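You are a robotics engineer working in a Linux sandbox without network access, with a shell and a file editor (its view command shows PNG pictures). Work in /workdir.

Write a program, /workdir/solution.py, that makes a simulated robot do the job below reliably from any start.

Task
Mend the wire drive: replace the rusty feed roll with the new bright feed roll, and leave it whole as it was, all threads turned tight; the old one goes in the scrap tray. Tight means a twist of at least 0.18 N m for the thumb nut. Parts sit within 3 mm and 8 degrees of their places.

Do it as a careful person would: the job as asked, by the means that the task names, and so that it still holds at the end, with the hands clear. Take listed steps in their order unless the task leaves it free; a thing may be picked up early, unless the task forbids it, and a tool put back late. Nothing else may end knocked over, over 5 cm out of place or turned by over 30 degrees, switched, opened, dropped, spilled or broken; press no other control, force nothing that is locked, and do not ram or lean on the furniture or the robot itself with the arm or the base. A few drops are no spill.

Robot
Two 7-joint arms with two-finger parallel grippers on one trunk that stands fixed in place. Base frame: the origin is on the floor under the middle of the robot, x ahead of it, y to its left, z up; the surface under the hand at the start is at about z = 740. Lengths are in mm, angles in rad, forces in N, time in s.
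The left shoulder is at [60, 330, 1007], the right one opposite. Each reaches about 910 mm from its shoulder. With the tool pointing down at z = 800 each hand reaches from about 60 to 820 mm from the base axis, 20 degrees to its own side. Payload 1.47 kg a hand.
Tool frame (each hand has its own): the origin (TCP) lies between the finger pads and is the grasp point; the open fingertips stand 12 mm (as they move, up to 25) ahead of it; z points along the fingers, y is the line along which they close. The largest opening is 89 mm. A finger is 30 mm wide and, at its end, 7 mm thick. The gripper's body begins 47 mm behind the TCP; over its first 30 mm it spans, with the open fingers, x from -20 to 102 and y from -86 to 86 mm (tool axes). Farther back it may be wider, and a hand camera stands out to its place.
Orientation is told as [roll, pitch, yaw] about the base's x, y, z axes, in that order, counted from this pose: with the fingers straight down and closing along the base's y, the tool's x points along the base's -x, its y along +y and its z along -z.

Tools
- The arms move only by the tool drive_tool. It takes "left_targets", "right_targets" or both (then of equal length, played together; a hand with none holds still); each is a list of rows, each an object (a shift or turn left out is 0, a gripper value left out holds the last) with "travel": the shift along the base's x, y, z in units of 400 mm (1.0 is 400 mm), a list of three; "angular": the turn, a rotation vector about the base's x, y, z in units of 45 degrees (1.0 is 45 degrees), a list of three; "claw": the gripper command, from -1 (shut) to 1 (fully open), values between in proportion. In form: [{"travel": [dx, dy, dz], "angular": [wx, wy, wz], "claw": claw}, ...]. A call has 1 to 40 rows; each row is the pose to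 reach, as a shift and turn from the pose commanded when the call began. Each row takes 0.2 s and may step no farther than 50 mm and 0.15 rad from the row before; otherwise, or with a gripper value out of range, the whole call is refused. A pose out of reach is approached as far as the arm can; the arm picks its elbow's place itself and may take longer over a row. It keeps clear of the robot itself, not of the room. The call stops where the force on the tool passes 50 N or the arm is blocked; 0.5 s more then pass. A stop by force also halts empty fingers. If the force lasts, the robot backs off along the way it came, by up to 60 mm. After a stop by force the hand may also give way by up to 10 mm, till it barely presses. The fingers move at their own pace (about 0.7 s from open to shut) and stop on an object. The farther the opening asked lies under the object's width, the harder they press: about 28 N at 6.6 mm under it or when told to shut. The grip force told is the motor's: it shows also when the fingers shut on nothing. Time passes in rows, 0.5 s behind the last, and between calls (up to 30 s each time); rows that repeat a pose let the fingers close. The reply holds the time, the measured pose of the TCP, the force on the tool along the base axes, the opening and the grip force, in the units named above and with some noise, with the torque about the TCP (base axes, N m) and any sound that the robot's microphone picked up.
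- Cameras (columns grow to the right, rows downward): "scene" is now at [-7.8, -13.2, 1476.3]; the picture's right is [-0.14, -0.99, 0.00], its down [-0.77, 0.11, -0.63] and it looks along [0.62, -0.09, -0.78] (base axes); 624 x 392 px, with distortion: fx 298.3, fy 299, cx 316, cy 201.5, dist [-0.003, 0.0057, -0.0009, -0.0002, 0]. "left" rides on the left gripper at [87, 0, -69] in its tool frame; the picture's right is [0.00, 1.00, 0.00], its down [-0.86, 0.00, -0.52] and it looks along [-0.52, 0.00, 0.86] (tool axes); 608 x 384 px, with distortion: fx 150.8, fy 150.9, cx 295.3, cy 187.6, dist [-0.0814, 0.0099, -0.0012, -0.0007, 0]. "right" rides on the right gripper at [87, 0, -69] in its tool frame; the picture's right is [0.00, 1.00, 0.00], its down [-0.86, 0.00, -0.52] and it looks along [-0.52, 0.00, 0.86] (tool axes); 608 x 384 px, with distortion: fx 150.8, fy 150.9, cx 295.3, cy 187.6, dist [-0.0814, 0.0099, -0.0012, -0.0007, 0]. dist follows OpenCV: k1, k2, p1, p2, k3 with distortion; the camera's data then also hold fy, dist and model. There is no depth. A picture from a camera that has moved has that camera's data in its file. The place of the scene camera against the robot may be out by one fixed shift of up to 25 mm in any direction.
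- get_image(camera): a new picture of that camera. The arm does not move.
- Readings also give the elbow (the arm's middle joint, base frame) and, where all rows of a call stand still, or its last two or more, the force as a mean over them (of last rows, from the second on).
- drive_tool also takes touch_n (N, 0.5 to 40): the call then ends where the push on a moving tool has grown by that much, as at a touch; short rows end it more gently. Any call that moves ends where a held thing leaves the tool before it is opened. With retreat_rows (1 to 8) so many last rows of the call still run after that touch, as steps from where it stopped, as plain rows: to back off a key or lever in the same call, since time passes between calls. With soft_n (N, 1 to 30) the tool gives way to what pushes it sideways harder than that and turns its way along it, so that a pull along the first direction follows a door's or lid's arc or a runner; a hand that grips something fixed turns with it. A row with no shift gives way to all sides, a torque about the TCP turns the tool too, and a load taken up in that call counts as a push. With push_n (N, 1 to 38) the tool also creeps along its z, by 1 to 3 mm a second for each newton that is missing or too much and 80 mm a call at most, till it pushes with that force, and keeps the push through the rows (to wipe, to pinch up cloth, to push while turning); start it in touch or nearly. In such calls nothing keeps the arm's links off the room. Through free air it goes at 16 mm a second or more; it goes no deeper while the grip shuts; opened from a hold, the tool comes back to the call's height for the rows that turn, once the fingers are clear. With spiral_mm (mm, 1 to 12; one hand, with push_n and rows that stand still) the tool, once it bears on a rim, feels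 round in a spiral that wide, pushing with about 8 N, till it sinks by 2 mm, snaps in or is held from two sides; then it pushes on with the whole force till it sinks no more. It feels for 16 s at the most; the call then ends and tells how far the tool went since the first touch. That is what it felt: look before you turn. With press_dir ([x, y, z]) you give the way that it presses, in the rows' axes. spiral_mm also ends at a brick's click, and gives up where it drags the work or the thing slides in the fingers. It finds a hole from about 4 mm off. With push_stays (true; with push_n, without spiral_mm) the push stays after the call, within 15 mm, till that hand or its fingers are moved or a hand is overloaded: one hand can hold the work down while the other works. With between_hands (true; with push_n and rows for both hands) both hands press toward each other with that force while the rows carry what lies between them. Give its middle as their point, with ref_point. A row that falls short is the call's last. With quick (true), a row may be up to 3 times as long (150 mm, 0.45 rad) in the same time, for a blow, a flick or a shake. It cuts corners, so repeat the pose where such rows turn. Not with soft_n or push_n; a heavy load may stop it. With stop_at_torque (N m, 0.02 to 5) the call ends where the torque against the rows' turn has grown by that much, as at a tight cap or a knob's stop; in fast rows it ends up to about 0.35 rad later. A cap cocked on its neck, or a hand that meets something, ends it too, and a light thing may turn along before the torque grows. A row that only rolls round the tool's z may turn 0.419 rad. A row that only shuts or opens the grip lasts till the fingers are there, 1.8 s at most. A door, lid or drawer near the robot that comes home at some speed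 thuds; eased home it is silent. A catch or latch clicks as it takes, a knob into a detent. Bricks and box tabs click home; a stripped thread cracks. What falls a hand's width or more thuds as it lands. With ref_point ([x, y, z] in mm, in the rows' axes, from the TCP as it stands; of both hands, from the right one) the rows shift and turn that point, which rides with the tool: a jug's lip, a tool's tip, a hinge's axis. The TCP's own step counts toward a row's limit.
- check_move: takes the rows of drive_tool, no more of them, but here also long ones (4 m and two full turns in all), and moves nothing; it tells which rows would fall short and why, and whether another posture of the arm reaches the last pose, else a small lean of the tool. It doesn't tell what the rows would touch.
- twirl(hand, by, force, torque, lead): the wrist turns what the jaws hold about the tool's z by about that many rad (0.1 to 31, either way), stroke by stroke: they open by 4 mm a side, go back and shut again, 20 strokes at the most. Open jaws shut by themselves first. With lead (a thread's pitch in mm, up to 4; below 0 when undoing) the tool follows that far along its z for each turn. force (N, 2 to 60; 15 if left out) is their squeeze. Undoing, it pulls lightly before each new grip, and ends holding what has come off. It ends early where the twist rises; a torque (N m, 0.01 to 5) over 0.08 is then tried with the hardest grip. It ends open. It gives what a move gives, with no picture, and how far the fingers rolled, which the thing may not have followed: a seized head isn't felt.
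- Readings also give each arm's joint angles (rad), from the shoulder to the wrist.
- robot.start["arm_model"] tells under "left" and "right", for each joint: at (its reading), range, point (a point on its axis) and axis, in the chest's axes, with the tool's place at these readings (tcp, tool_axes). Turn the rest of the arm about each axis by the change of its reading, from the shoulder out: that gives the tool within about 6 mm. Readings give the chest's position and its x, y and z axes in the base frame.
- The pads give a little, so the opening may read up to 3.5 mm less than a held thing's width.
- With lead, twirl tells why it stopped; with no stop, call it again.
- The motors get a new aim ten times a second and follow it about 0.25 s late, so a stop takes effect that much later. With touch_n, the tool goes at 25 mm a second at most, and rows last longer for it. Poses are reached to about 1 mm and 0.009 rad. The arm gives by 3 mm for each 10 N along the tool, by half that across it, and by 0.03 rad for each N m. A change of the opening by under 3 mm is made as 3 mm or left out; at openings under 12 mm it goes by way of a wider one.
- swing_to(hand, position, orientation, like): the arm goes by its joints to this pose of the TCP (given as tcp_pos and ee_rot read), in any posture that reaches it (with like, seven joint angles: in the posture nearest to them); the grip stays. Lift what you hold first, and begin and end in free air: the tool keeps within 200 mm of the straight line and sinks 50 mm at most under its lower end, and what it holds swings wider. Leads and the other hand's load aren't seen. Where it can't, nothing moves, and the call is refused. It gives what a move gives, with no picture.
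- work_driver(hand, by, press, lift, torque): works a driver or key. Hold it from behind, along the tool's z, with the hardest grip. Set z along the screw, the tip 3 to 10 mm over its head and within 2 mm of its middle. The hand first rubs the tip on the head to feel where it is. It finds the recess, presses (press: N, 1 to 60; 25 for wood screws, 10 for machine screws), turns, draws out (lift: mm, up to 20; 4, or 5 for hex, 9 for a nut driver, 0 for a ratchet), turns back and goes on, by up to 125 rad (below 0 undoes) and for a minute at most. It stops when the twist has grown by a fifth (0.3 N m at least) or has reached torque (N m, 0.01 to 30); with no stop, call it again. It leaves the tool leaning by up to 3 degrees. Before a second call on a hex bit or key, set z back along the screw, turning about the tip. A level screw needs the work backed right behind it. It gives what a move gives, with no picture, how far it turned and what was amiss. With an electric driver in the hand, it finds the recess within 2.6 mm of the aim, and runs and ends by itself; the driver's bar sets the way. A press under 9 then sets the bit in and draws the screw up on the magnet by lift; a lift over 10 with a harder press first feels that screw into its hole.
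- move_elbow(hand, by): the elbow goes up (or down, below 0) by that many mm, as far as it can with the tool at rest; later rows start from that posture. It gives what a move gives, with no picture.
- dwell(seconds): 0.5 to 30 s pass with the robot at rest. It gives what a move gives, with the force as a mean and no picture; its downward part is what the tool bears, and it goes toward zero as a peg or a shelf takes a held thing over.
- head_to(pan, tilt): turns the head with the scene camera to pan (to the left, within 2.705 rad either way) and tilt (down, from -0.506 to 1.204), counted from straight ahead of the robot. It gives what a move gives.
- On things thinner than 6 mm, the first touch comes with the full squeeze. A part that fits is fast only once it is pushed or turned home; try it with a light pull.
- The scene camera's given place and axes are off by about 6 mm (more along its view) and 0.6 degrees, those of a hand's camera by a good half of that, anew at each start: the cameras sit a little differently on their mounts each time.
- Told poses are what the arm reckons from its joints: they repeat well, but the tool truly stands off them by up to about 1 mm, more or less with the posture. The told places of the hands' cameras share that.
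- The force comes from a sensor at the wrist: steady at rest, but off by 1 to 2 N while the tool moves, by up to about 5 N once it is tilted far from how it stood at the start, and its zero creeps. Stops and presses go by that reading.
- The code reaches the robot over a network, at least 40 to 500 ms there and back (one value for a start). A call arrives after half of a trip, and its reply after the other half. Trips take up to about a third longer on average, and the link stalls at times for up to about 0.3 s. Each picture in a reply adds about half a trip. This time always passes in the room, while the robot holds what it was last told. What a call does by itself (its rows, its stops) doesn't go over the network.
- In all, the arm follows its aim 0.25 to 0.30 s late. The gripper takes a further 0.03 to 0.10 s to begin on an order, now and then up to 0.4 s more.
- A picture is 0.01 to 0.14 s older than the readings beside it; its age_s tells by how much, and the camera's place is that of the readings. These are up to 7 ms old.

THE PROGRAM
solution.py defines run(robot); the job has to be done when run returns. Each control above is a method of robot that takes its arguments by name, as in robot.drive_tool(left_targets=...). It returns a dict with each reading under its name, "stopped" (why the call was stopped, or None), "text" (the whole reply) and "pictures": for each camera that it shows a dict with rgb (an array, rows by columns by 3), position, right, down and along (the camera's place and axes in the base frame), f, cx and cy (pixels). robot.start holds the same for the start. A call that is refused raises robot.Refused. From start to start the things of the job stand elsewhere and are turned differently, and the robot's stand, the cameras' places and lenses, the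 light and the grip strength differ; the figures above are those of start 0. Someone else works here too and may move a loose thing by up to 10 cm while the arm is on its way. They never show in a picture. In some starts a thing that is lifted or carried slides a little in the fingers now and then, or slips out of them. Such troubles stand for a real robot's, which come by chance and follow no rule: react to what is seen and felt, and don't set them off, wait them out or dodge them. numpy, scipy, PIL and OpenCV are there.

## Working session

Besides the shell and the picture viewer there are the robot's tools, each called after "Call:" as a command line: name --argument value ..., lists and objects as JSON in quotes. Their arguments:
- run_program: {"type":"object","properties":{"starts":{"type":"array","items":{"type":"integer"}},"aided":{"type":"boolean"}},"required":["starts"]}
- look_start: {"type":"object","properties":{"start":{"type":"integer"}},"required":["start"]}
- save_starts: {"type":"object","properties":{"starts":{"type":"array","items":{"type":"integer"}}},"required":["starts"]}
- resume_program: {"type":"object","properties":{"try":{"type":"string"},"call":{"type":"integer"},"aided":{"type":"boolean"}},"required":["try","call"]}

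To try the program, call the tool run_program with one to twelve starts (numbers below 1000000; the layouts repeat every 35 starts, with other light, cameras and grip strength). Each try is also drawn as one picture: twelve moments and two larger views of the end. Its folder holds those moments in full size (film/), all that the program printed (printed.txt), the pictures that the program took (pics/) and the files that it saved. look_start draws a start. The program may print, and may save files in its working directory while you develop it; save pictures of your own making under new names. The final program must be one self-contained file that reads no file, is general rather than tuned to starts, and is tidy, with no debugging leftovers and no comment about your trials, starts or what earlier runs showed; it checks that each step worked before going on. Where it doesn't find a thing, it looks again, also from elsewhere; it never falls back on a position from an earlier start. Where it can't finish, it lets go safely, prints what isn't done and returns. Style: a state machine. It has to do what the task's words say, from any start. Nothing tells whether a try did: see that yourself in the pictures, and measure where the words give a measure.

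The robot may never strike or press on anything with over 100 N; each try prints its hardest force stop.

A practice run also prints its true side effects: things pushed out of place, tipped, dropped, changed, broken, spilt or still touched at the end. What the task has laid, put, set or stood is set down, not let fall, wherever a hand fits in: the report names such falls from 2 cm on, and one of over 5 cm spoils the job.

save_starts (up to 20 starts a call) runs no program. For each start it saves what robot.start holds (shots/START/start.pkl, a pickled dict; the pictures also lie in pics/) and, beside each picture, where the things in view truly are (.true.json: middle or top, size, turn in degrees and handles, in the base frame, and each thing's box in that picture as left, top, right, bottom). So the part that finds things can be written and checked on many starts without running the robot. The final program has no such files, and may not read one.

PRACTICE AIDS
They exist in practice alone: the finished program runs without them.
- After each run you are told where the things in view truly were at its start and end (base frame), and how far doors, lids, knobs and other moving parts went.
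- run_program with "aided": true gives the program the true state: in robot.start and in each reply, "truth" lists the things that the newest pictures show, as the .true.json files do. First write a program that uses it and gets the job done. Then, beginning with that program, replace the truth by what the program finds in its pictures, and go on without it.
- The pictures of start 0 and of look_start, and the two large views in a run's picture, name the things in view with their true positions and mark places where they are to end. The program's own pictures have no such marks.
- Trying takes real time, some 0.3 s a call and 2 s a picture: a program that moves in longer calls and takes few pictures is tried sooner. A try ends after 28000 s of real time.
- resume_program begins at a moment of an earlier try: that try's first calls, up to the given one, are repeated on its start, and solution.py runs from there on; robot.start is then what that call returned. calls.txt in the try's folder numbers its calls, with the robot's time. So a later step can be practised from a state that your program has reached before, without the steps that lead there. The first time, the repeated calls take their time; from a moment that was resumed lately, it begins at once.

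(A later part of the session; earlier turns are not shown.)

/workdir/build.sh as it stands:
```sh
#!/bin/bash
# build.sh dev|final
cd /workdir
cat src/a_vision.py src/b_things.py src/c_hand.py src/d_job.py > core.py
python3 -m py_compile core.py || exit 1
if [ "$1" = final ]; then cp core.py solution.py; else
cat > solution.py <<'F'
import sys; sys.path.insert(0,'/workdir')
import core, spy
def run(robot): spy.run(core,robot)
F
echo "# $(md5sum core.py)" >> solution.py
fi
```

Call:
run_program --starts '[1020,1021,1022,1023,1024,1025,1026,1027,1028,1029,1030,1031]'

```text
start 1020: the program ran to its end; ended at 699 s after 309 calls; force stops 0; side effects: none; picture: runs/034_start1020/film.png
truly, at the start (base frame, mm): bright feed roll middle [618.0, 133.0, 817.0], turned -90.0 degrees; bright feed roll middle [586.0, 296.0, 747.0], turned -141.0 degrees; axle bridge middle [618.0, 100.0, 841.0], turned -90.0 degrees; thumb nut middle [618.0, 133.0, 853.0], turned -90.0 degrees; thumb nut middle [618.0, 67.0, 853.0], turned -90.0 degrees; finger guard middle [610.0, 100.0, 865.0], turned -90.0 degrees; rusty feed roll middle [618.0, 67.0, 817.0], turned -90.0 degrees; scrap top [588.0, -160.0, 744.0], turned -90.0 degrees
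truly, at the end (base frame, mm): bright feed roll middle [618.0, 133.0, 817.0], turned -90.0 degrees; brass spacer middle [618.0, 133.0, 830.0], turned -90.0 degrees; bright feed roll middle [618.0, 67.0, 817.0], turned -126.0 degrees; brass spacer middle [618.0, 67.0, 830.0], turned -135.0 degrees; axle bridge middle [619.0, 100.0, 841.0], turned -90.0 degrees; thumb nut middle [618.0, 133.0, 853.0], turned 174.0 degrees; thumb nut middle [618.0, 67.0, 853.0], turned -134.0 degrees; finger guard middle [610.0, 100.0, 865.0], turned -90.0 degrees; rusty feed roll middle [588.0, -161.0, 751.0], turned -90.0 degrees; scrap top [588.0, -160.0, 744.0], turned -90.0 degrees; scrap tray middle [588.0, -160.0, 755.0], turned -90.0 degrees
The new roll is upright on the table.
The finger guard is upright on the table.
The left thumb nut is upright on the table.
The right thumb nut is upright on the table.
The axle bridge is upright on the table.
The spacer is upright on the table.
The rusty roll is in the scrap tray.
The new roll is fitted to the drive.
The spacer is fitted to the drive.
The axle bridge is fitted to the drive.
The right thumb nut was turned by 38 rad, with 0.35 N m at the end.
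The right thumb nut is fitted to the drive.
The left thumb nut was turned by 38 rad, with 0.47 N m at the end.
The left thumb nut is fitted to the drive.
The finger guard is fitted to the drive.

start 1021: the program ran to its end; ended at 658 s after 340 calls; force stops 0; side effects: none; picture: runs/034_start1021/film.png
truly, at the start (base frame, mm): bright feed roll middle [618.0, 83.0, 817.0], turned -90.0 degrees; bright feed roll middle [434.0, 241.0, 747.0], turned -123.0 degrees; axle bridge middle [618.0, 50.0, 841.0], turned -90.0 degrees; thumb nut middle [618.0, 83.0, 853.0], turned -90.0 degrees; thumb nut middle [618.0, 17.0, 853.0], turned -90.0 degrees; finger guard middle [610.0, 50.0, 865.0], turned -90.0 degrees; rusty feed roll middle [618.0, 17.0, 817.0], turned -90.0 degrees; scrap top [588.0, -210.0, 744.0], turned -90.0 degrees
truly, at the end (base frame, mm): bright feed roll middle [618.0, 83.0, 817.0], turned -90.0 degrees; brass spacer middle [618.0, 83.0, 830.0], turned -90.0 degrees; bright feed roll middle [618.0, 17.0, 817.0], turned -124.0 degrees; brass spacer middle [618.0, 17.0, 830.0], turned -90.0 degrees; axle bridge middle [619.0, 50.0, 841.0], turned -91.0 degrees; thumb nut middle [618.0, 83.0, 853.0], turned 170.0 degrees; thumb nut middle [618.0, 17.0, 853.0], turned 171.0 degrees; finger guard middle [610.0, 50.0, 865.0], turned -90.0 degrees; rusty feed roll middle [588.0, -212.0, 751.0], turned -90.0 degrees; scrap top [588.0, -210.0, 744.0], turned -90.0 degrees; scrap tray middle [588.0, -210.0, 755.0], turned -90.0 degrees
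The new roll is upright on the table.
The finger guard is upright on the table.
The left thumb nut is upright on the table.
The right thumb nut is upright on the table.
The axle bridge is upright on the table.
The spacer is upright on the table.
The rusty roll is in the scrap tray.
The new roll is fitted to the drive.
The spacer is fitted to the drive.
The axle bridge is fitted to the drive.
The right thumb nut was turned by 38 rad, with 0.33 N m at the end.
The right thumb nut is fitted to the drive.
The left thumb nut was turned by 38 rad, with 0.45 N m at the end.
The left thumb nut is fitted to the drive.
SEAT: the finger guard has left the fingers
The finger guard is fitted to the drive.

start 1022: the program ran to its end; ended at 629 s after 316 calls; force stops 0; side effects: none; picture: runs/034_start1022/film.png
truly, at the start (base frame, mm): bright feed roll middle [668.0, 83.0, 817.0], turned -90.0 degrees; bright feed roll middle [685.0, 318.0, 747.0], turned 57.0 degrees; axle bridge middle [668.0, 50.0, 841.0], turned -90.0 degrees; thumb nut middle [668.0, 83.0, 853.0], turned -90.0 degrees; thumb nut middle [668.0, 17.0, 853.0], turned -90.0 degrees; finger guard middle [660.0, 50.0, 865.0], turned -90.0 degrees; rusty feed roll middle [668.0, 17.0, 817.0], turned -90.0 degrees; scrap top [638.0, -210.0, 744.0], turned -90.0 degrees
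truly, at the end (base frame, mm): bright feed roll middle [668.0, 83.0, 817.0], turned -90.0 degrees; brass spacer middle [668.0, 83.0, 830.0], turned -90.0 degrees; bright feed roll middle [668.0, 17.0, 817.0], turned 57.0 degrees; brass spacer middle [668.0, 17.0, 830.0], turned -90.0 degrees; axle bridge middle [668.0, 50.0, 841.0], turned -90.0 degrees; thumb nut middle [668.0, 83.0, 853.0], turned 168.0 degrees; thumb nut middle [668.0, 17.0, 853.0], turned 176.0 degrees; finger guard middle [660.0, 50.0, 865.0], turned -90.0 degrees; rusty feed roll middle [641.0, -214.0, 751.0], turned -90.0 degrees; scrap top [638.0, -210.0, 744.0], turned -90.0 degrees
The new roll is upright on the table.
The finger guard is upright on the table.
The left thumb nut is upright on the table.
The right thumb nut is upright on the table.
The axle bridge is upright on the table.
The spacer is upright on the table.
The rusty roll is in the scrap tray.
The new roll is fitted to the drive.
The spacer is fitted to the drive.
The axle bridge is fitted to the drive.
The right thumb nut was turned by 38 rad, with 0.35 N m at the end.
The right thumb nut is fitted to the drive.
The left thumb nut was turned by 38 rad, with 0.48 N m at the end.
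The left thumb nut is fitted to the drive.
The finger guard is fitted to the drive.

start 1023: the program ran to its end; ended at 1846 s after 672 calls; force stops 0; side effects: none; picture: runs/034_start1023/film.png
truly, at the start (base frame, mm): bright feed roll middle [618.0, 133.0, 817.0], turned -90.0 degrees; bright feed roll middle [430.0, 257.0, 747.0], turned -45.0 degrees; axle bridge middle [618.0, 100.0, 841.0], turned -90.0 degrees; thumb nut middle [618.0, 133.0, 853.0], turned -90.0 degrees; thumb nut middle [618.0, 67.0, 853.0], turned -90.0 degrees; finger guard middle [610.0, 100.0, 865.0], turned -90.0 degrees; rusty feed roll middle [618.0, 67.0, 817.0], turned -90.0 degrees; scrap top [588.0, -160.0, 744.0], turned -90.0 degrees; scrap tray middle [588.0, -160.0, 755.0], turned -90.0 degrees
truly, at the end (base frame, mm): bright feed roll middle [618.0, 133.0, 817.0], turned -90.0 degrees; brass spacer middle [618.0, 133.0, 830.0], turned -88.0 degrees; bright feed roll middle [618.0, 67.0, 817.0], turned -45.0 degrees; brass spacer middle [618.0, 67.0, 830.0], turned -83.0 degrees; axle bridge middle [618.0, 101.0, 841.0], turned -91.0 degrees; thumb nut middle [618.0, 133.0, 853.0], turned 161.0 degrees; thumb nut middle [618.0, 67.0, 853.0], turned 173.0 degrees; finger guard middle [610.0, 100.0, 865.0], turned -90.0 degrees; rusty feed roll middle [588.0, -161.0, 751.0], turned -90.0 degrees; scrap top [588.0, -160.0, 744.0], turned -90.0 degrees
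The new roll is upright on the table.
The finger guard is upright on the table.
The left thumb nut is upright on the table.
The right thumb nut is upright on the table.
The axle bridge is upright on the table.
The spacer is upright on the table.
The rusty roll is in the scrap tray.
The new roll is fitted to the drive.
SEAT: the spacer does not go into place
SEAT: the spacer does not go into place
SEAT: the spacer does not go into place
SEAT: the spacer does not go into place
SEAT: the spacer does not go into place
SEAT: the spacer does not go into place
SEAT: the spacer does not go into place
The spacer is fitted to the drive.
SEAT: the axle bridge does not go into place
SEAT: the axle bridge does not go into place
SEAT: the axle bridge does not go into place
SEAT: the axle bridge does not go into place
SEAT: the axle bridge does not go into place
SEAT: the axle bridge does not go into place
SEAT: the axle bridge does not go into place
SEAT: the axle bridge does not go into place
SEAT: the axle bridge does not go into place
The axle bridge is fitted to the drive.
The right thumb nut was turned by 38 rad, with 0.42 N m at the end.
The right thumb nut is fitted to the drive.
The left thumb nut was turned by 38 rad, with 0.42 N m at the end.
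The left thumb nut is fitted to the drive.
The finger guard is fitted to the drive.

start 1024: the program ran to its end; ended at 851 s after 370 calls; force stops 0; side effects: none; picture: runs/034_start1024/film.png
truly, at the start (base frame, mm): bright feed roll middle [668.0, 83.0, 817.0], turned -90.0 degrees; bright feed roll middle [594.0, 242.0, 747.0], turned 78.0 degrees; axle bridge middle [668.0, 50.0, 841.0], turned -90.0 degrees; thumb nut middle [668.0, 83.0, 853.0], turned -90.0 degrees; thumb nut middle [668.0, 17.0, 853.0], turned -90.0 degrees; finger guard middle [660.0, 50.0, 865.0], turned -90.0 degrees; rusty feed roll middle [668.0, 17.0, 817.0], turned -90.0 degrees; scrap top [638.0, -210.0, 744.0], turned -90.0 degrees
truly, at the end (base frame, mm): bright feed roll middle [668.0, 83.0, 817.0], turned -90.0 degrees; brass spacer middle [668.0, 83.0, 830.0], turned -90.0 degrees; bright feed roll middle [668.0, 18.0, 817.0], turned 78.0 degrees; brass spacer middle [668.0, 18.0, 830.0], turned -104.0 degrees; axle bridge middle [668.0, 49.0, 841.0], turned -90.0 degrees; thumb nut middle [668.0, 83.0, 853.0], turned -123.0 degrees; thumb nut middle [668.0, 17.0, 853.0], turned 177.0 degrees; finger guard middle [660.0, 50.0, 865.0], turned -90.0 degrees; rusty feed roll middle [640.0, -211.0, 751.0], turned -91.0 degrees; scrap top [638.0, -210.0, 744.0], turned -90.0 degrees
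The new roll is upright on the table.
The finger guard is upright on the table.
The left thumb nut is upright on the table.
The right thumb nut is upright on the table.
The axle bridge is upright on the table.
The spacer is upright on the table.
The rusty roll is in the scrap tray.
The new roll is fitted to the drive.
The spacer is fitted to the drive.
The axle bridge is fitted to the drive.
The right thumb nut was turned by 38 rad, with 0.33 N m at the end.
The right thumb nut is fitted to the drive.
SEAT: the left thumb nut has left the fingers
The left thumb nut was turned by 38 rad, with 0.37 N m at the end.
The left thumb nut is fitted to the drive.
SEAT: the finger guard does not go into place
The finger guard is fitted to the drive.

start 1025: the program ran to its end; ended at 642 s after 320 calls; force stops 0; side effects: none; picture: runs/034_start1025/film.png
truly, at the start (base frame, mm): bright feed roll middle [668.0, -67.0, 817.0], turned -90.0 degrees; bright feed roll middle [675.0, 124.0, 747.0], turned -139.0 degrees; axle bridge middle [668.0, -100.0, 841.0], turned -90.0 degrees; thumb nut middle [668.0, -67.0, 853.0], turned -90.0 degrees; thumb nut middle [668.0, -133.0, 853.0], turned -90.0 degrees; finger guard middle [660.0, -100.0, 865.0], turned -90.0 degrees; rusty feed roll middle [668.0, -133.0, 817.0], turned -90.0 degrees; scrap top [638.0, -360.0, 744.0], turned -90.0 degrees
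truly, at the end (base frame, mm): bright feed roll middle [668.0, -67.0, 817.0], turned -90.0 degrees; brass spacer middle [668.0, -67.0, 830.0], turned -90.0 degrees; bright feed roll middle [668.0, -133.0, 817.0], turned -137.0 degrees; brass spacer middle [668.0, -132.0, 830.0], turned -119.0 degrees; axle bridge middle [669.0, -100.0, 841.0], turned -90.0 degrees; thumb nut middle [668.0, -67.0, 853.0], turned 173.0 degrees; thumb nut middle [668.0, -133.0, 853.0], turned 175.0 degrees; finger guard middle [660.0, -100.0, 865.0], turned -90.0 degrees; rusty feed roll middle [638.0, -363.0, 751.0], turned -90.0 degrees; scrap top [638.0, -360.0, 744.0], turned -90.0 degrees
The new roll is upright on the table.
The finger guard is upright on the table.
The left thumb nut is upright on the table.
The right thumb nut is upright on the table.
The axle bridge is upright on the table.
The spacer is upright on the table.
The rusty roll is in the scrap tray.
The new roll is fitted to the drive.
The spacer is fitted to the drive.
The axle bridge is fitted to the drive.
The right thumb nut was turned by 38 rad, with 0.42 N m at the end.
The right thumb nut is fitted to the drive.
The left thumb nut was turned by 38 rad, with 0.37 N m at the end.
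The left thumb nut is fitted to the drive.
The finger guard is fitted to the drive.

start 1026: the program ran to its end; ended at 739 s after 366 calls; force stops 0; side effects: none; picture: runs/034_start1026/film.png
truly, at the start (base frame, mm): bright feed roll middle [618.0, 83.0, 817.0], turned -90.0 degrees; bright feed roll middle [469.0, 103.0, 747.0], turned -97.0 degrees; axle bridge middle [618.0, 50.0, 841.0], turned -90.0 degrees; thumb nut middle [618.0, 83.0, 853.0], turned -90.0 degrees; thumb nut middle [618.0, 17.0, 853.0], turned -90.0 degrees; finger guard middle [610.0, 50.0, 865.0], turned -90.0 degrees; rusty feed roll middle [618.0, 17.0, 817.0], turned -90.0 degrees; scrap top [588.0, -210.0, 744.0], turned -90.0 degrees; scrap tray middle [588.0, -210.0, 755.0], turned -90.0 degrees
truly, at the end (base frame, mm): bright feed roll middle [618.0, 83.0, 817.0], turned -90.0 degrees; brass spacer middle [618.0, 83.0, 830.0], turned -90.0 degrees; bright feed roll middle [618.0, 17.0, 817.0], turned -97.0 degrees; brass spacer middle [618.0, 17.0, 830.0], turned -90.0 degrees; axle bridge middle [619.0, 50.0, 841.0], turned -90.0 degrees; thumb nut middle [618.0, 83.0, 853.0], turned -148.0 degrees; thumb nut middle [618.0, 17.0, 853.0], turned -163.0 degrees; finger guard middle [610.0, 50.0, 865.0], turned -90.0 degrees; rusty feed roll middle [586.0, -208.0, 751.0], turned -88.0 degrees; scrap top [588.0, -210.0, 744.0], turned -90.0 degrees; scrap tray middle [588.0, -210.0, 755.0], turned -90.0 degrees
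The new roll is upright on the table.
The finger guard is upright on the table.
The left thumb nut is upright on the table.
The right thumb nut is upright on the table.
The axle bridge is upright on the table.
The spacer is upright on the table.
SCRAP: the rusty roll has left the fingers
The rusty roll is in the scrap tray.
The new roll is fitted to the drive.
The spacer is fitted to the drive.
The axle bridge is fitted to the drive.
SEAT: the right thumb nut has left the fingers
The right thumb nut was turned by 38 rad, with 0.45 N m at the end.
The right thumb nut is fitted to the drive.
The left thumb nut was turned by 38 rad, with 0.35 N m at the end.
The left thumb nut is fitted to the drive.
The finger guard is fitted to the drive.

start 1027: the program ran to its end; ended at 657 s after 307 calls; force stops 0; side effects: none; picture: runs/034_start1027/film.png
truly, at the start (base frame, mm): bright feed roll middle [618.0, 233.0, 817.0], turned -90.0 degrees; bright feed roll middle [417.0, 251.0, 747.0], turned -2.0 degrees; axle bridge middle [618.0, 200.0, 841.0], turned -90.0 degrees; thumb nut middle [618.0, 233.0, 853.0], turned -90.0 degrees; thumb nut middle [618.0, 167.0, 853.0], turned -90.0 degrees; finger guard middle [610.0, 200.0, 865.0], turned -90.0 degrees; rusty feed roll middle [618.0, 167.0, 817.0], turned -90.0 degrees; scrap top [588.0, -60.0, 744.0], turned -90.0 degrees; scrap tray middle [588.0, -60.0, 755.0], turned -90.0 degrees
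truly, at the end (base frame, mm): bright feed roll middle [618.0, 233.0, 817.0], turned -90.0 degrees; bright feed roll middle [618.0, 167.0, 817.0], turned -2.0 degrees; axle bridge middle [619.0, 200.0, 841.0], turned -90.0 degrees; thumb nut middle [618.0, 233.0, 853.0], turned -140.0 degrees; thumb nut middle [618.0, 167.0, 853.0], turned 161.0 degrees; finger guard middle [610.0, 200.0, 865.0], turned -90.0 degrees; rusty feed roll middle [588.0, -58.0, 751.0], turned -90.0 degrees; scrap top [588.0, -60.0, 744.0], turned -90.0 degrees
The new roll is upright on the table.
The finger guard is upright on the table.
The left thumb nut is upright on the table.
The right thumb nut is upright on the table.
The axle bridge is upright on the table.
The spacer is upright on the table.
The rusty roll is in the scrap tray.
The new roll is fitted to the drive.
The spacer is fitted to the drive.
The axle bridge is fitted to the drive.
The right thumb nut was turned by 38 rad, with 0.43 N m at the end.
The right thumb nut is fitted to the drive.
The left thumb nut was turned by 38 rad, with 0.31 N m at the end.
The left thumb nut is fitted to the drive.
The finger guard is fitted to the drive.

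start 1028: the program ran to its end; ended at 748 s after 363 calls; force stops 0; side effects: none; picture: runs/034_start1028/film.png
truly, at the start (base frame, mm): bright feed roll middle [618.0, 133.0, 817.0], turned -90.0 degrees; bright feed roll middle [448.0, 251.0, 747.0], turned -88.0 degrees; axle bridge middle [618.0, 100.0, 841.0], turned -90.0 degrees; thumb nut middle [618.0, 133.0, 853.0], turned -90.0 degrees; thumb nut middle [618.0, 67.0, 853.0], turned -90.0 degrees; finger guard middle [610.0, 100.0, 865.0], turned -90.0 degrees; rusty feed roll middle [618.0, 67.0, 817.0], turned -90.0 degrees; scrap top [588.0, -160.0, 744.0], turned -90.0 degrees; scrap tray middle [588.0, -160.0, 755.0], turned -90.0 degrees
truly, at the end (base frame, mm): bright feed roll middle [618.0, 133.0, 817.0], turned -90.0 degrees; brass spacer middle [618.0, 133.0, 830.0], turned -90.0 degrees; bright feed roll middle [618.0, 67.0, 817.0], turned -88.0 degrees; brass spacer middle [618.0, 67.0, 830.0], turned -147.0 degrees; axle bridge middle [619.0, 100.0, 841.0], turned -90.0 degrees; thumb nut middle [618.0, 133.0, 853.0], turned 162.0 degrees; thumb nut middle [618.0, 67.0, 853.0], turned 174.0 degrees; finger guard middle [610.0, 100.0, 865.0], turned -90.0 degrees; rusty feed roll middle [587.0, -158.0, 751.0], turned -90.0 degrees; scrap top [588.0, -160.0, 744.0], turned -90.0 degrees; scrap tray middle [588.0, -160.0, 755.0], turned -90.0 degrees
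The new roll is upright on the table.
The finger guard is upright on the table.
The left thumb nut is upright on the table.
The right thumb nut is upright on the table.
The axle bridge is upright on the table.
The spacer is upright on the table.
The rusty roll is in the scrap tray.
The new roll is fitted to the drive.
PICK: the fingers shut to 0.0 mm on the spacer
The spacer is fitted to the drive.
The axle bridge is fitted to the drive.
The right thumb nut was turned by 38 rad, with 0.42 N m at the end.
The right thumb nut is fitted to the drive.
The left thumb nut was turned by 38 rad, with 0.33 N m at the end.
The left thumb nut is fitted to the drive.
The finger guard is fitted to the drive.

start 1029: the program ran to its end; ended at 657 s after 345 calls; force stops 0; side effects: none; picture: runs/034_start1029/film.png
truly, at the start (base frame, mm): bright feed roll middle [668.0, -17.0, 817.0], turned -90.0 degrees; bright feed roll middle [756.0, 187.0, 747.0], turned -41.0 degrees; axle bridge middle [668.0, -50.0, 841.0], turned -90.0 degrees; thumb nut middle [668.0, -17.0, 853.0], turned -90.0 degrees; thumb nut middle [668.0, -83.0, 853.0], turned -90.0 degrees; finger guard middle [660.0, -50.0, 865.0], turned -90.0 degrees; rusty feed roll middle [668.0, -83.0, 817.0], turned -90.0 degrees; scrap top [638.0, -310.0, 744.0], turned -90.0 degrees
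truly, at the end (base frame, mm): bright feed roll middle [668.0, -17.0, 817.0], turned -90.0 degrees; bright feed roll middle [668.0, -83.0, 817.0], turned 38.0 degrees; brass spacer middle [668.0, -82.0, 830.0], turned -90.0 degrees; axle bridge middle [669.0, -50.0, 841.0], turned -90.0 degrees; thumb nut middle [668.0, -17.0, 853.0], turned 176.0 degrees; thumb nut middle [668.0, -83.0, 853.0], turned 174.0 degrees; finger guard middle [660.0, -50.0, 865.0], turned -90.0 degrees; rusty feed roll middle [638.0, -312.0, 751.0], turned -90.0 degrees; scrap top [638.0, -310.0, 744.0], turned -90.0 degrees
The new roll is upright on the table.
The finger guard is upright on the table.
The left thumb nut is upright on the table.
The right thumb nut is upright on the table.
The axle bridge is upright on the table.
The spacer is upright on the table.
The rusty roll is in the scrap tray.
The new roll is fitted to the drive.
The spacer is fitted to the drive.
PICK: the fingers shut to 0.0 mm on the axle bridge
The axle bridge is fitted to the drive.
The right thumb nut was turned by 38 rad, with 0.43 N m at the end.
The right thumb nut is fitted to the drive.
The left thumb nut was turned by 38 rad, with 0.40 N m at the end.
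The left thumb nut is fitted to the drive.
The finger guard is fitted to the drive.

start 1030: the program ran to its end; ended at 623 s after 310 calls; force stops 0; side effects: none; picture: runs/034_start1030/film.png
truly, at the start (base frame, mm): bright feed roll middle [618.0, 33.0, 817.0], turned -90.0 degrees; bright feed roll middle [606.0, 234.0, 747.0], turned -123.0 degrees; axle bridge middle [618.0, 0.0, 841.0], turned -90.0 degrees; thumb nut middle [618.0, 33.0, 853.0], turned -90.0 degrees; thumb nut middle [618.0, -33.0, 853.0], turned -90.0 degrees; finger guard middle [610.0, 0.0, 865.0], turned -90.0 degrees; rusty feed roll middle [618.0, -33.0, 817.0], turned -90.0 degrees; scrap top [588.0, -260.0, 744.0], turned -90.0 degrees; scrap tray middle [588.0, -260.0, 755.0], turned -90.0 degrees
truly, at the end (base frame, mm): bright feed roll middle [618.0, 33.0, 817.0], turned -90.0 degrees; brass spacer middle [618.0, 33.0, 830.0], turned -90.0 degrees; bright feed roll middle [618.0, -33.0, 817.0], turned -124.0 degrees; brass spacer middle [618.0, -33.0, 830.0], turned -91.0 degrees; axle bridge middle [617.0, 1.0, 841.0], turned -90.0 degrees; thumb nut middle [618.0, 33.0, 853.0], turned 170.0 degrees; thumb nut middle [618.0, -33.0, 853.0], turned -162.0 degrees; finger guard middle [610.0, 0.0, 865.0], turned -90.0 degrees; rusty feed roll middle [591.0, -262.0, 751.0], turned -90.0 degrees; scrap top [588.0, -260.0, 744.0], turned -90.0 degrees; scrap tray middle [588.0, -260.0, 755.0], turned -90.0 degrees
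The new roll is upright on the table.
The finger guard is upright on the table.
The left thumb nut is upright on the table.
The right thumb nut is upright on the table.
The axle bridge is upright on the table.
The spacer is upright on the table.
The rusty roll is in the scrap tray.
The new roll is fitted to the drive.
The spacer is fitted to the drive.
The axle bridge is fitted to the drive.
The right thumb nut was turned by 38 rad, with 0.41 N m at the end.
The right thumb nut is fitted to the drive.
The left thumb nut was turned by 38 rad, with 0.33 N m at the end.
The left thumb nut is fitted to the drive.
The finger guard is fitted to the drive.

start 1031: the program ran to its end; ended at 815 s after 366 calls; force stops 0; side effects: none; picture: runs/034_start1031/film.png
truly, at the start (base frame, mm): bright feed roll middle [668.0, -17.0, 817.0], turned -90.0 degrees; bright feed roll middle [542.0, 91.0, 747.0], turned 107.0 degrees; axle bridge middle [668.0, -50.0, 841.0], turned -90.0 degrees; thumb nut middle [668.0, -17.0, 853.0], turned -90.0 degrees; thumb nut middle [668.0, -83.0, 853.0], turned -90.0 degrees; finger guard middle [660.0, -50.0, 865.0], turned -90.0 degrees; rusty feed roll middle [668.0, -83.0, 817.0], turned -90.0 degrees; scrap top [638.0, -310.0, 744.0], turned -90.0 degrees
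truly, at the end (base frame, mm): bright feed roll middle [668.0, -17.0, 817.0], turned -90.0 degrees; bright feed roll middle [668.0, -83.0, 817.0], turned 105.0 degrees; brass spacer middle [668.0, -82.0, 830.0], turned -90.0 degrees; axle bridge middle [668.0, -49.0, 841.0], turned -90.0 degrees; thumb nut middle [668.0, -17.0, 853.0], turned 173.0 degrees; thumb nut middle [668.0, -83.0, 853.0], turned -148.0 degrees; finger guard middle [660.0, -50.0, 865.0], turned -90.0 degrees; rusty feed roll middle [638.0, -311.0, 751.0], turned -90.0 degrees; scrap top [638.0, -310.0, 744.0], turned -90.0 degrees
The new roll is upright on the table.
The finger guard is upright on the table.
The left thumb nut is upright on the table.
The right thumb nut is upright on the table.
The axle bridge is upright on the table.
The spacer is upright on the table.
The rusty roll is in the scrap tray.
SEAT: the new roll has left the fingers
SEAT: the new roll does not go into place
The new roll is fitted to the drive.
The spacer is fitted to the drive.
The axle bridge is fitted to the drive.
The right thumb nut was turned by 38 rad, with 0.35 N m at the end.
The right thumb nut is fitted to the drive.
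The left thumb nut was turned by 38 rad, with 0.33 N m at the end.
The left thumb nut is fitted to the drive.
SEAT: the finger guard has left the fingers
The finger guard is fitted to the drive.
```

```bash
cd /workdir && ls runs/034_start1023 runs/034_start1023/pics | head -30; sed -n 1,30p runs/034_start1023/calls.txt | cut -c1-250
```

```text
runs/034_start1023:
calls.txt
film
film.png
pics
printed.txt
solution.py

runs/034_start1023/pics:
000_left.json
000_left.png
000_right.json
000_right.png
000_scene.json
000_scene.png
005_scene.json
005_scene.png
007_left.json
007_left.png
010_left.json
010_left.png
012_left.json
012_left.png
015_left.json
015_left.png
017_left.json
017_left.png
205_right.json
205_right.png
211_right.json
1 1.1 s dwell
2 3.6 s swing_to
3 5.6 s swing_to
4 5.8 s get_image
5 9.5 s drive_tool
6 9.7 s get_image
7 11.8 s drive_tool
8 12.2 s get_image
9 14.8 s drive_tool
10 14.9 s get_image
11 17.3 s drive_tool
12 17.5 s get_image
13 19.9 s drive_tool
14 20.1 s get_image
15 26.0 s drive_tool
16 28.1 s drive_tool
17 29.2 s drive_tool
18 31.1 s drive_tool
19 36.3 s drive_tool
20 38.7 s drive_tool
21 40.0 s drive_tool
22 43.3 s drive_tool
23 45.0 s drive_tool
24 46.3 s drive_tool
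25 47.4 s drive_tool
26 49.1 s drive_tool
27 50.2 s drive_tool
28 51.1 s drive_tool
29 52.3 s drive_tool
30 54.8 s drive_tool
```

View /workdir/runs/034_start1023/film.png

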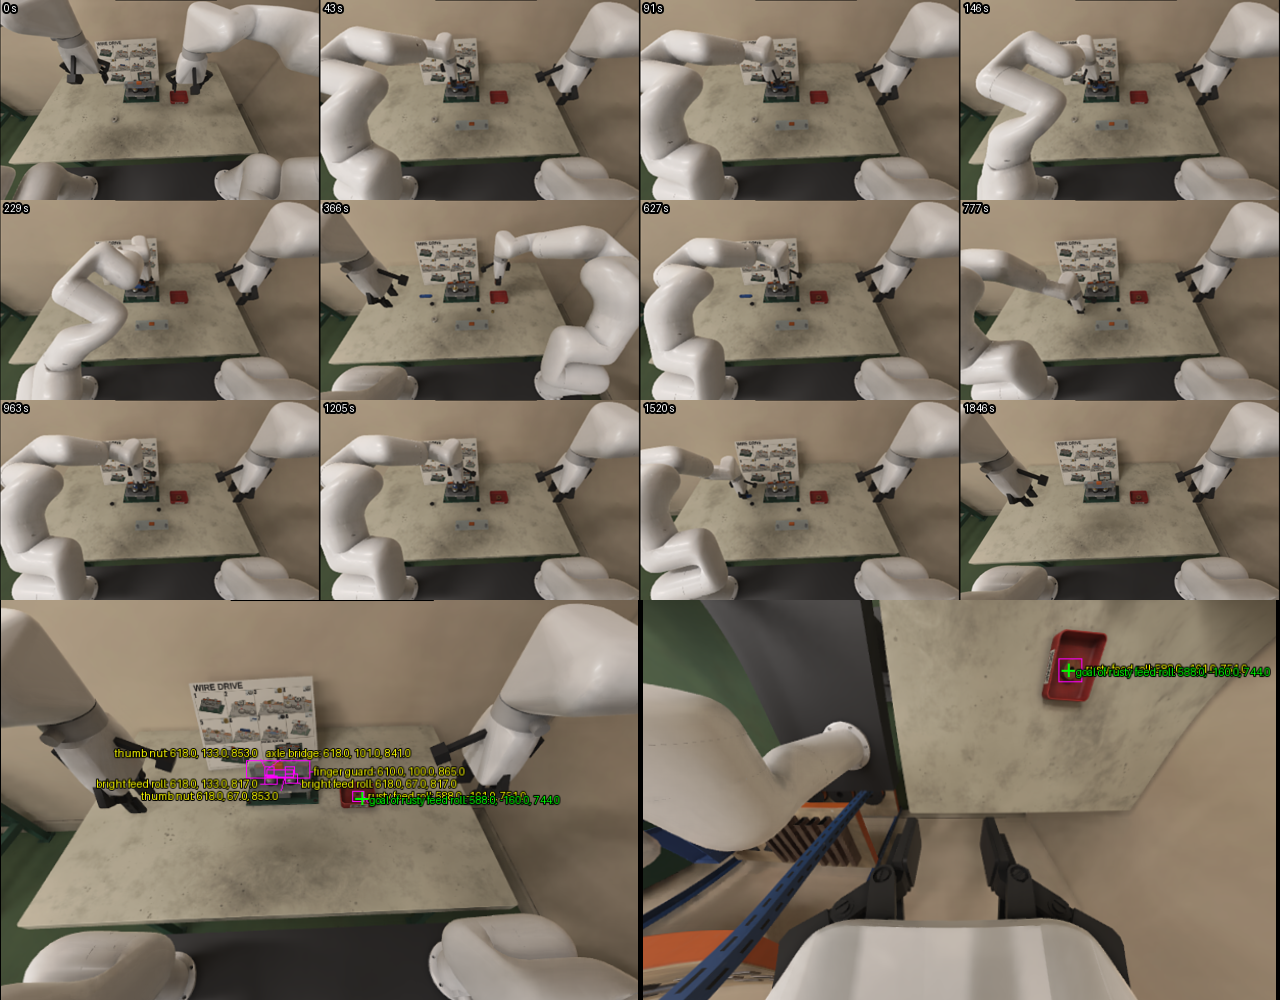

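```bash
cd /workdir && ./build.sh dev && awk '{print $1,$2,$4}' runs/034_start1023/calls.txt | sed -n 215,290p | awk '{printf "%s:%s%s  ", $1, $2, ($3=="get_image"?"P":($3=="swing_to"?"S":""))}'; echo; cat runs/034_start1023/pics/010_left.json | head -50
```

```text
215:471.3  216:476.2  217:479.3  218:485.5  219:486.4  220:487.6  221:495.6  222:496.5  223:497.6  224:504.4  225:505.2  226:508.9  227:514.0  228:516.4  229:517.5  230:520.2  231:520.4P  232:521.7  233:523.4  234:524.7  235:529.6  236:532.8  237:550.1  238:551.4  239:552.3  240:553.5  241:570.8  242:572.0  243:573.3  244:574.2  245:575.5  246:582.5  247:583.4  248:587.1  249:592.2  250:594.6  251:595.7  252:597.0  253:597.2P  254:598.5  255:600.2  256:601.5  257:606.4  258:609.6  259:626.8  260:628.1  261:629.0  262:630.2  263:637.0  264:637.9  265:639.1  266:647.1  267:648.1  268:651.8  269:656.8  270:659.2  271:660.2  272:663.2  273:663.4P  274:664.7  275:666.4  276:667.6  277:672.6  278:675.0  279:693.3  280:694.6  281:695.5  282:696.7  283:703.5  284:704.4  285:705.6  286:711.2  287:712.1  288:715.8  289:720.8  290:723.2  
{"position": [473.6, 49.5, 998.9], "right": [-0.1582, 0.9874, -0.0014], "down": [0.8451, 0.1361, 0.5169], "along": [0.5106, 0.0805, -0.856], "f": 150.8, "cx": 295.3, "cy": 187.6, "fy": 150.9, "dist": [-0.0814, 0.0099, -0.0012, -0.0007, 0], "model": "radial", "age_s": 0.03}
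```

Call:
run_program --starts '[1023]' --aided true

```text
start 1023: the program ran to its end; ended at 1604 s after 531 calls; force stops 0; side effects: none; picture: runs/035_start1023/film.png
truly, at the start (base frame, mm): bright feed roll middle [618.0, 133.0, 817.0], turned -90.0 degrees; bright feed roll middle [430.0, 257.0, 747.0], turned -45.0 degrees; axle bridge middle [618.0, 100.0, 841.0], turned -90.0 degrees; thumb nut middle [618.0, 133.0, 853.0], turned -90.0 degrees; thumb nut middle [618.0, 67.0, 853.0], turned -90.0 degrees; finger guard middle [610.0, 100.0, 865.0], turned -90.0 degrees; rusty feed roll middle [618.0, 67.0, 817.0], turned -90.0 degrees; scrap top [588.0, -160.0, 744.0], turned -90.0 degrees; scrap tray middle [588.0, -160.0, 755.0], turned -90.0 degrees
truly, at the end (base frame, mm): bright feed roll middle [618.0, 134.0, 817.0], turned -90.0 degrees; bright feed roll middle [618.0, 67.0, 817.0], turned -47.0 degrees; axle bridge middle [618.0, 100.0, 841.0], turned -91.0 degrees; thumb nut middle [552.0, 294.0, 747.0], turned -170.0 degrees; thumb nut middle [494.0, -19.0, 747.0], turned -171.0 degrees; finger guard middle [373.0, 25.0, 765.0], turned -90.0 degrees; rusty feed roll middle [587.0, -161.0, 751.0], turned -90.0 degrees; scrap top [588.0, -160.0, 744.0], turned -90.0 degrees; scrap tray middle [588.0, -160.0, 755.0], turned -90.0 degrees
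!! 206 seat the spacer does not go into place
!! 239 seat the axle bridge does not go into place
!! 262 seat the axle bridge does not go into place
!! 282 seat the axle bridge does not go into place
!! 303 seat the axle bridge does not go into place
!! 325 seat the axle bridge does not go into place
!! 348 seat the axle bridge does not go into place
!! 371 seat the axle bridge does not go into place
!! 395 seat the axle bridge does not go into place
!! 417 seat the axle bridge does not go into place
!! 438 seat the axle bridge does not go into place
!! 461 seat the axle bridge does not go into place
!! 483 seat the axle bridge does not go into place
!! 504 seat the axle bridge does not go into place
!! 526 seat the axle bridge does not go into place
left: 4
```

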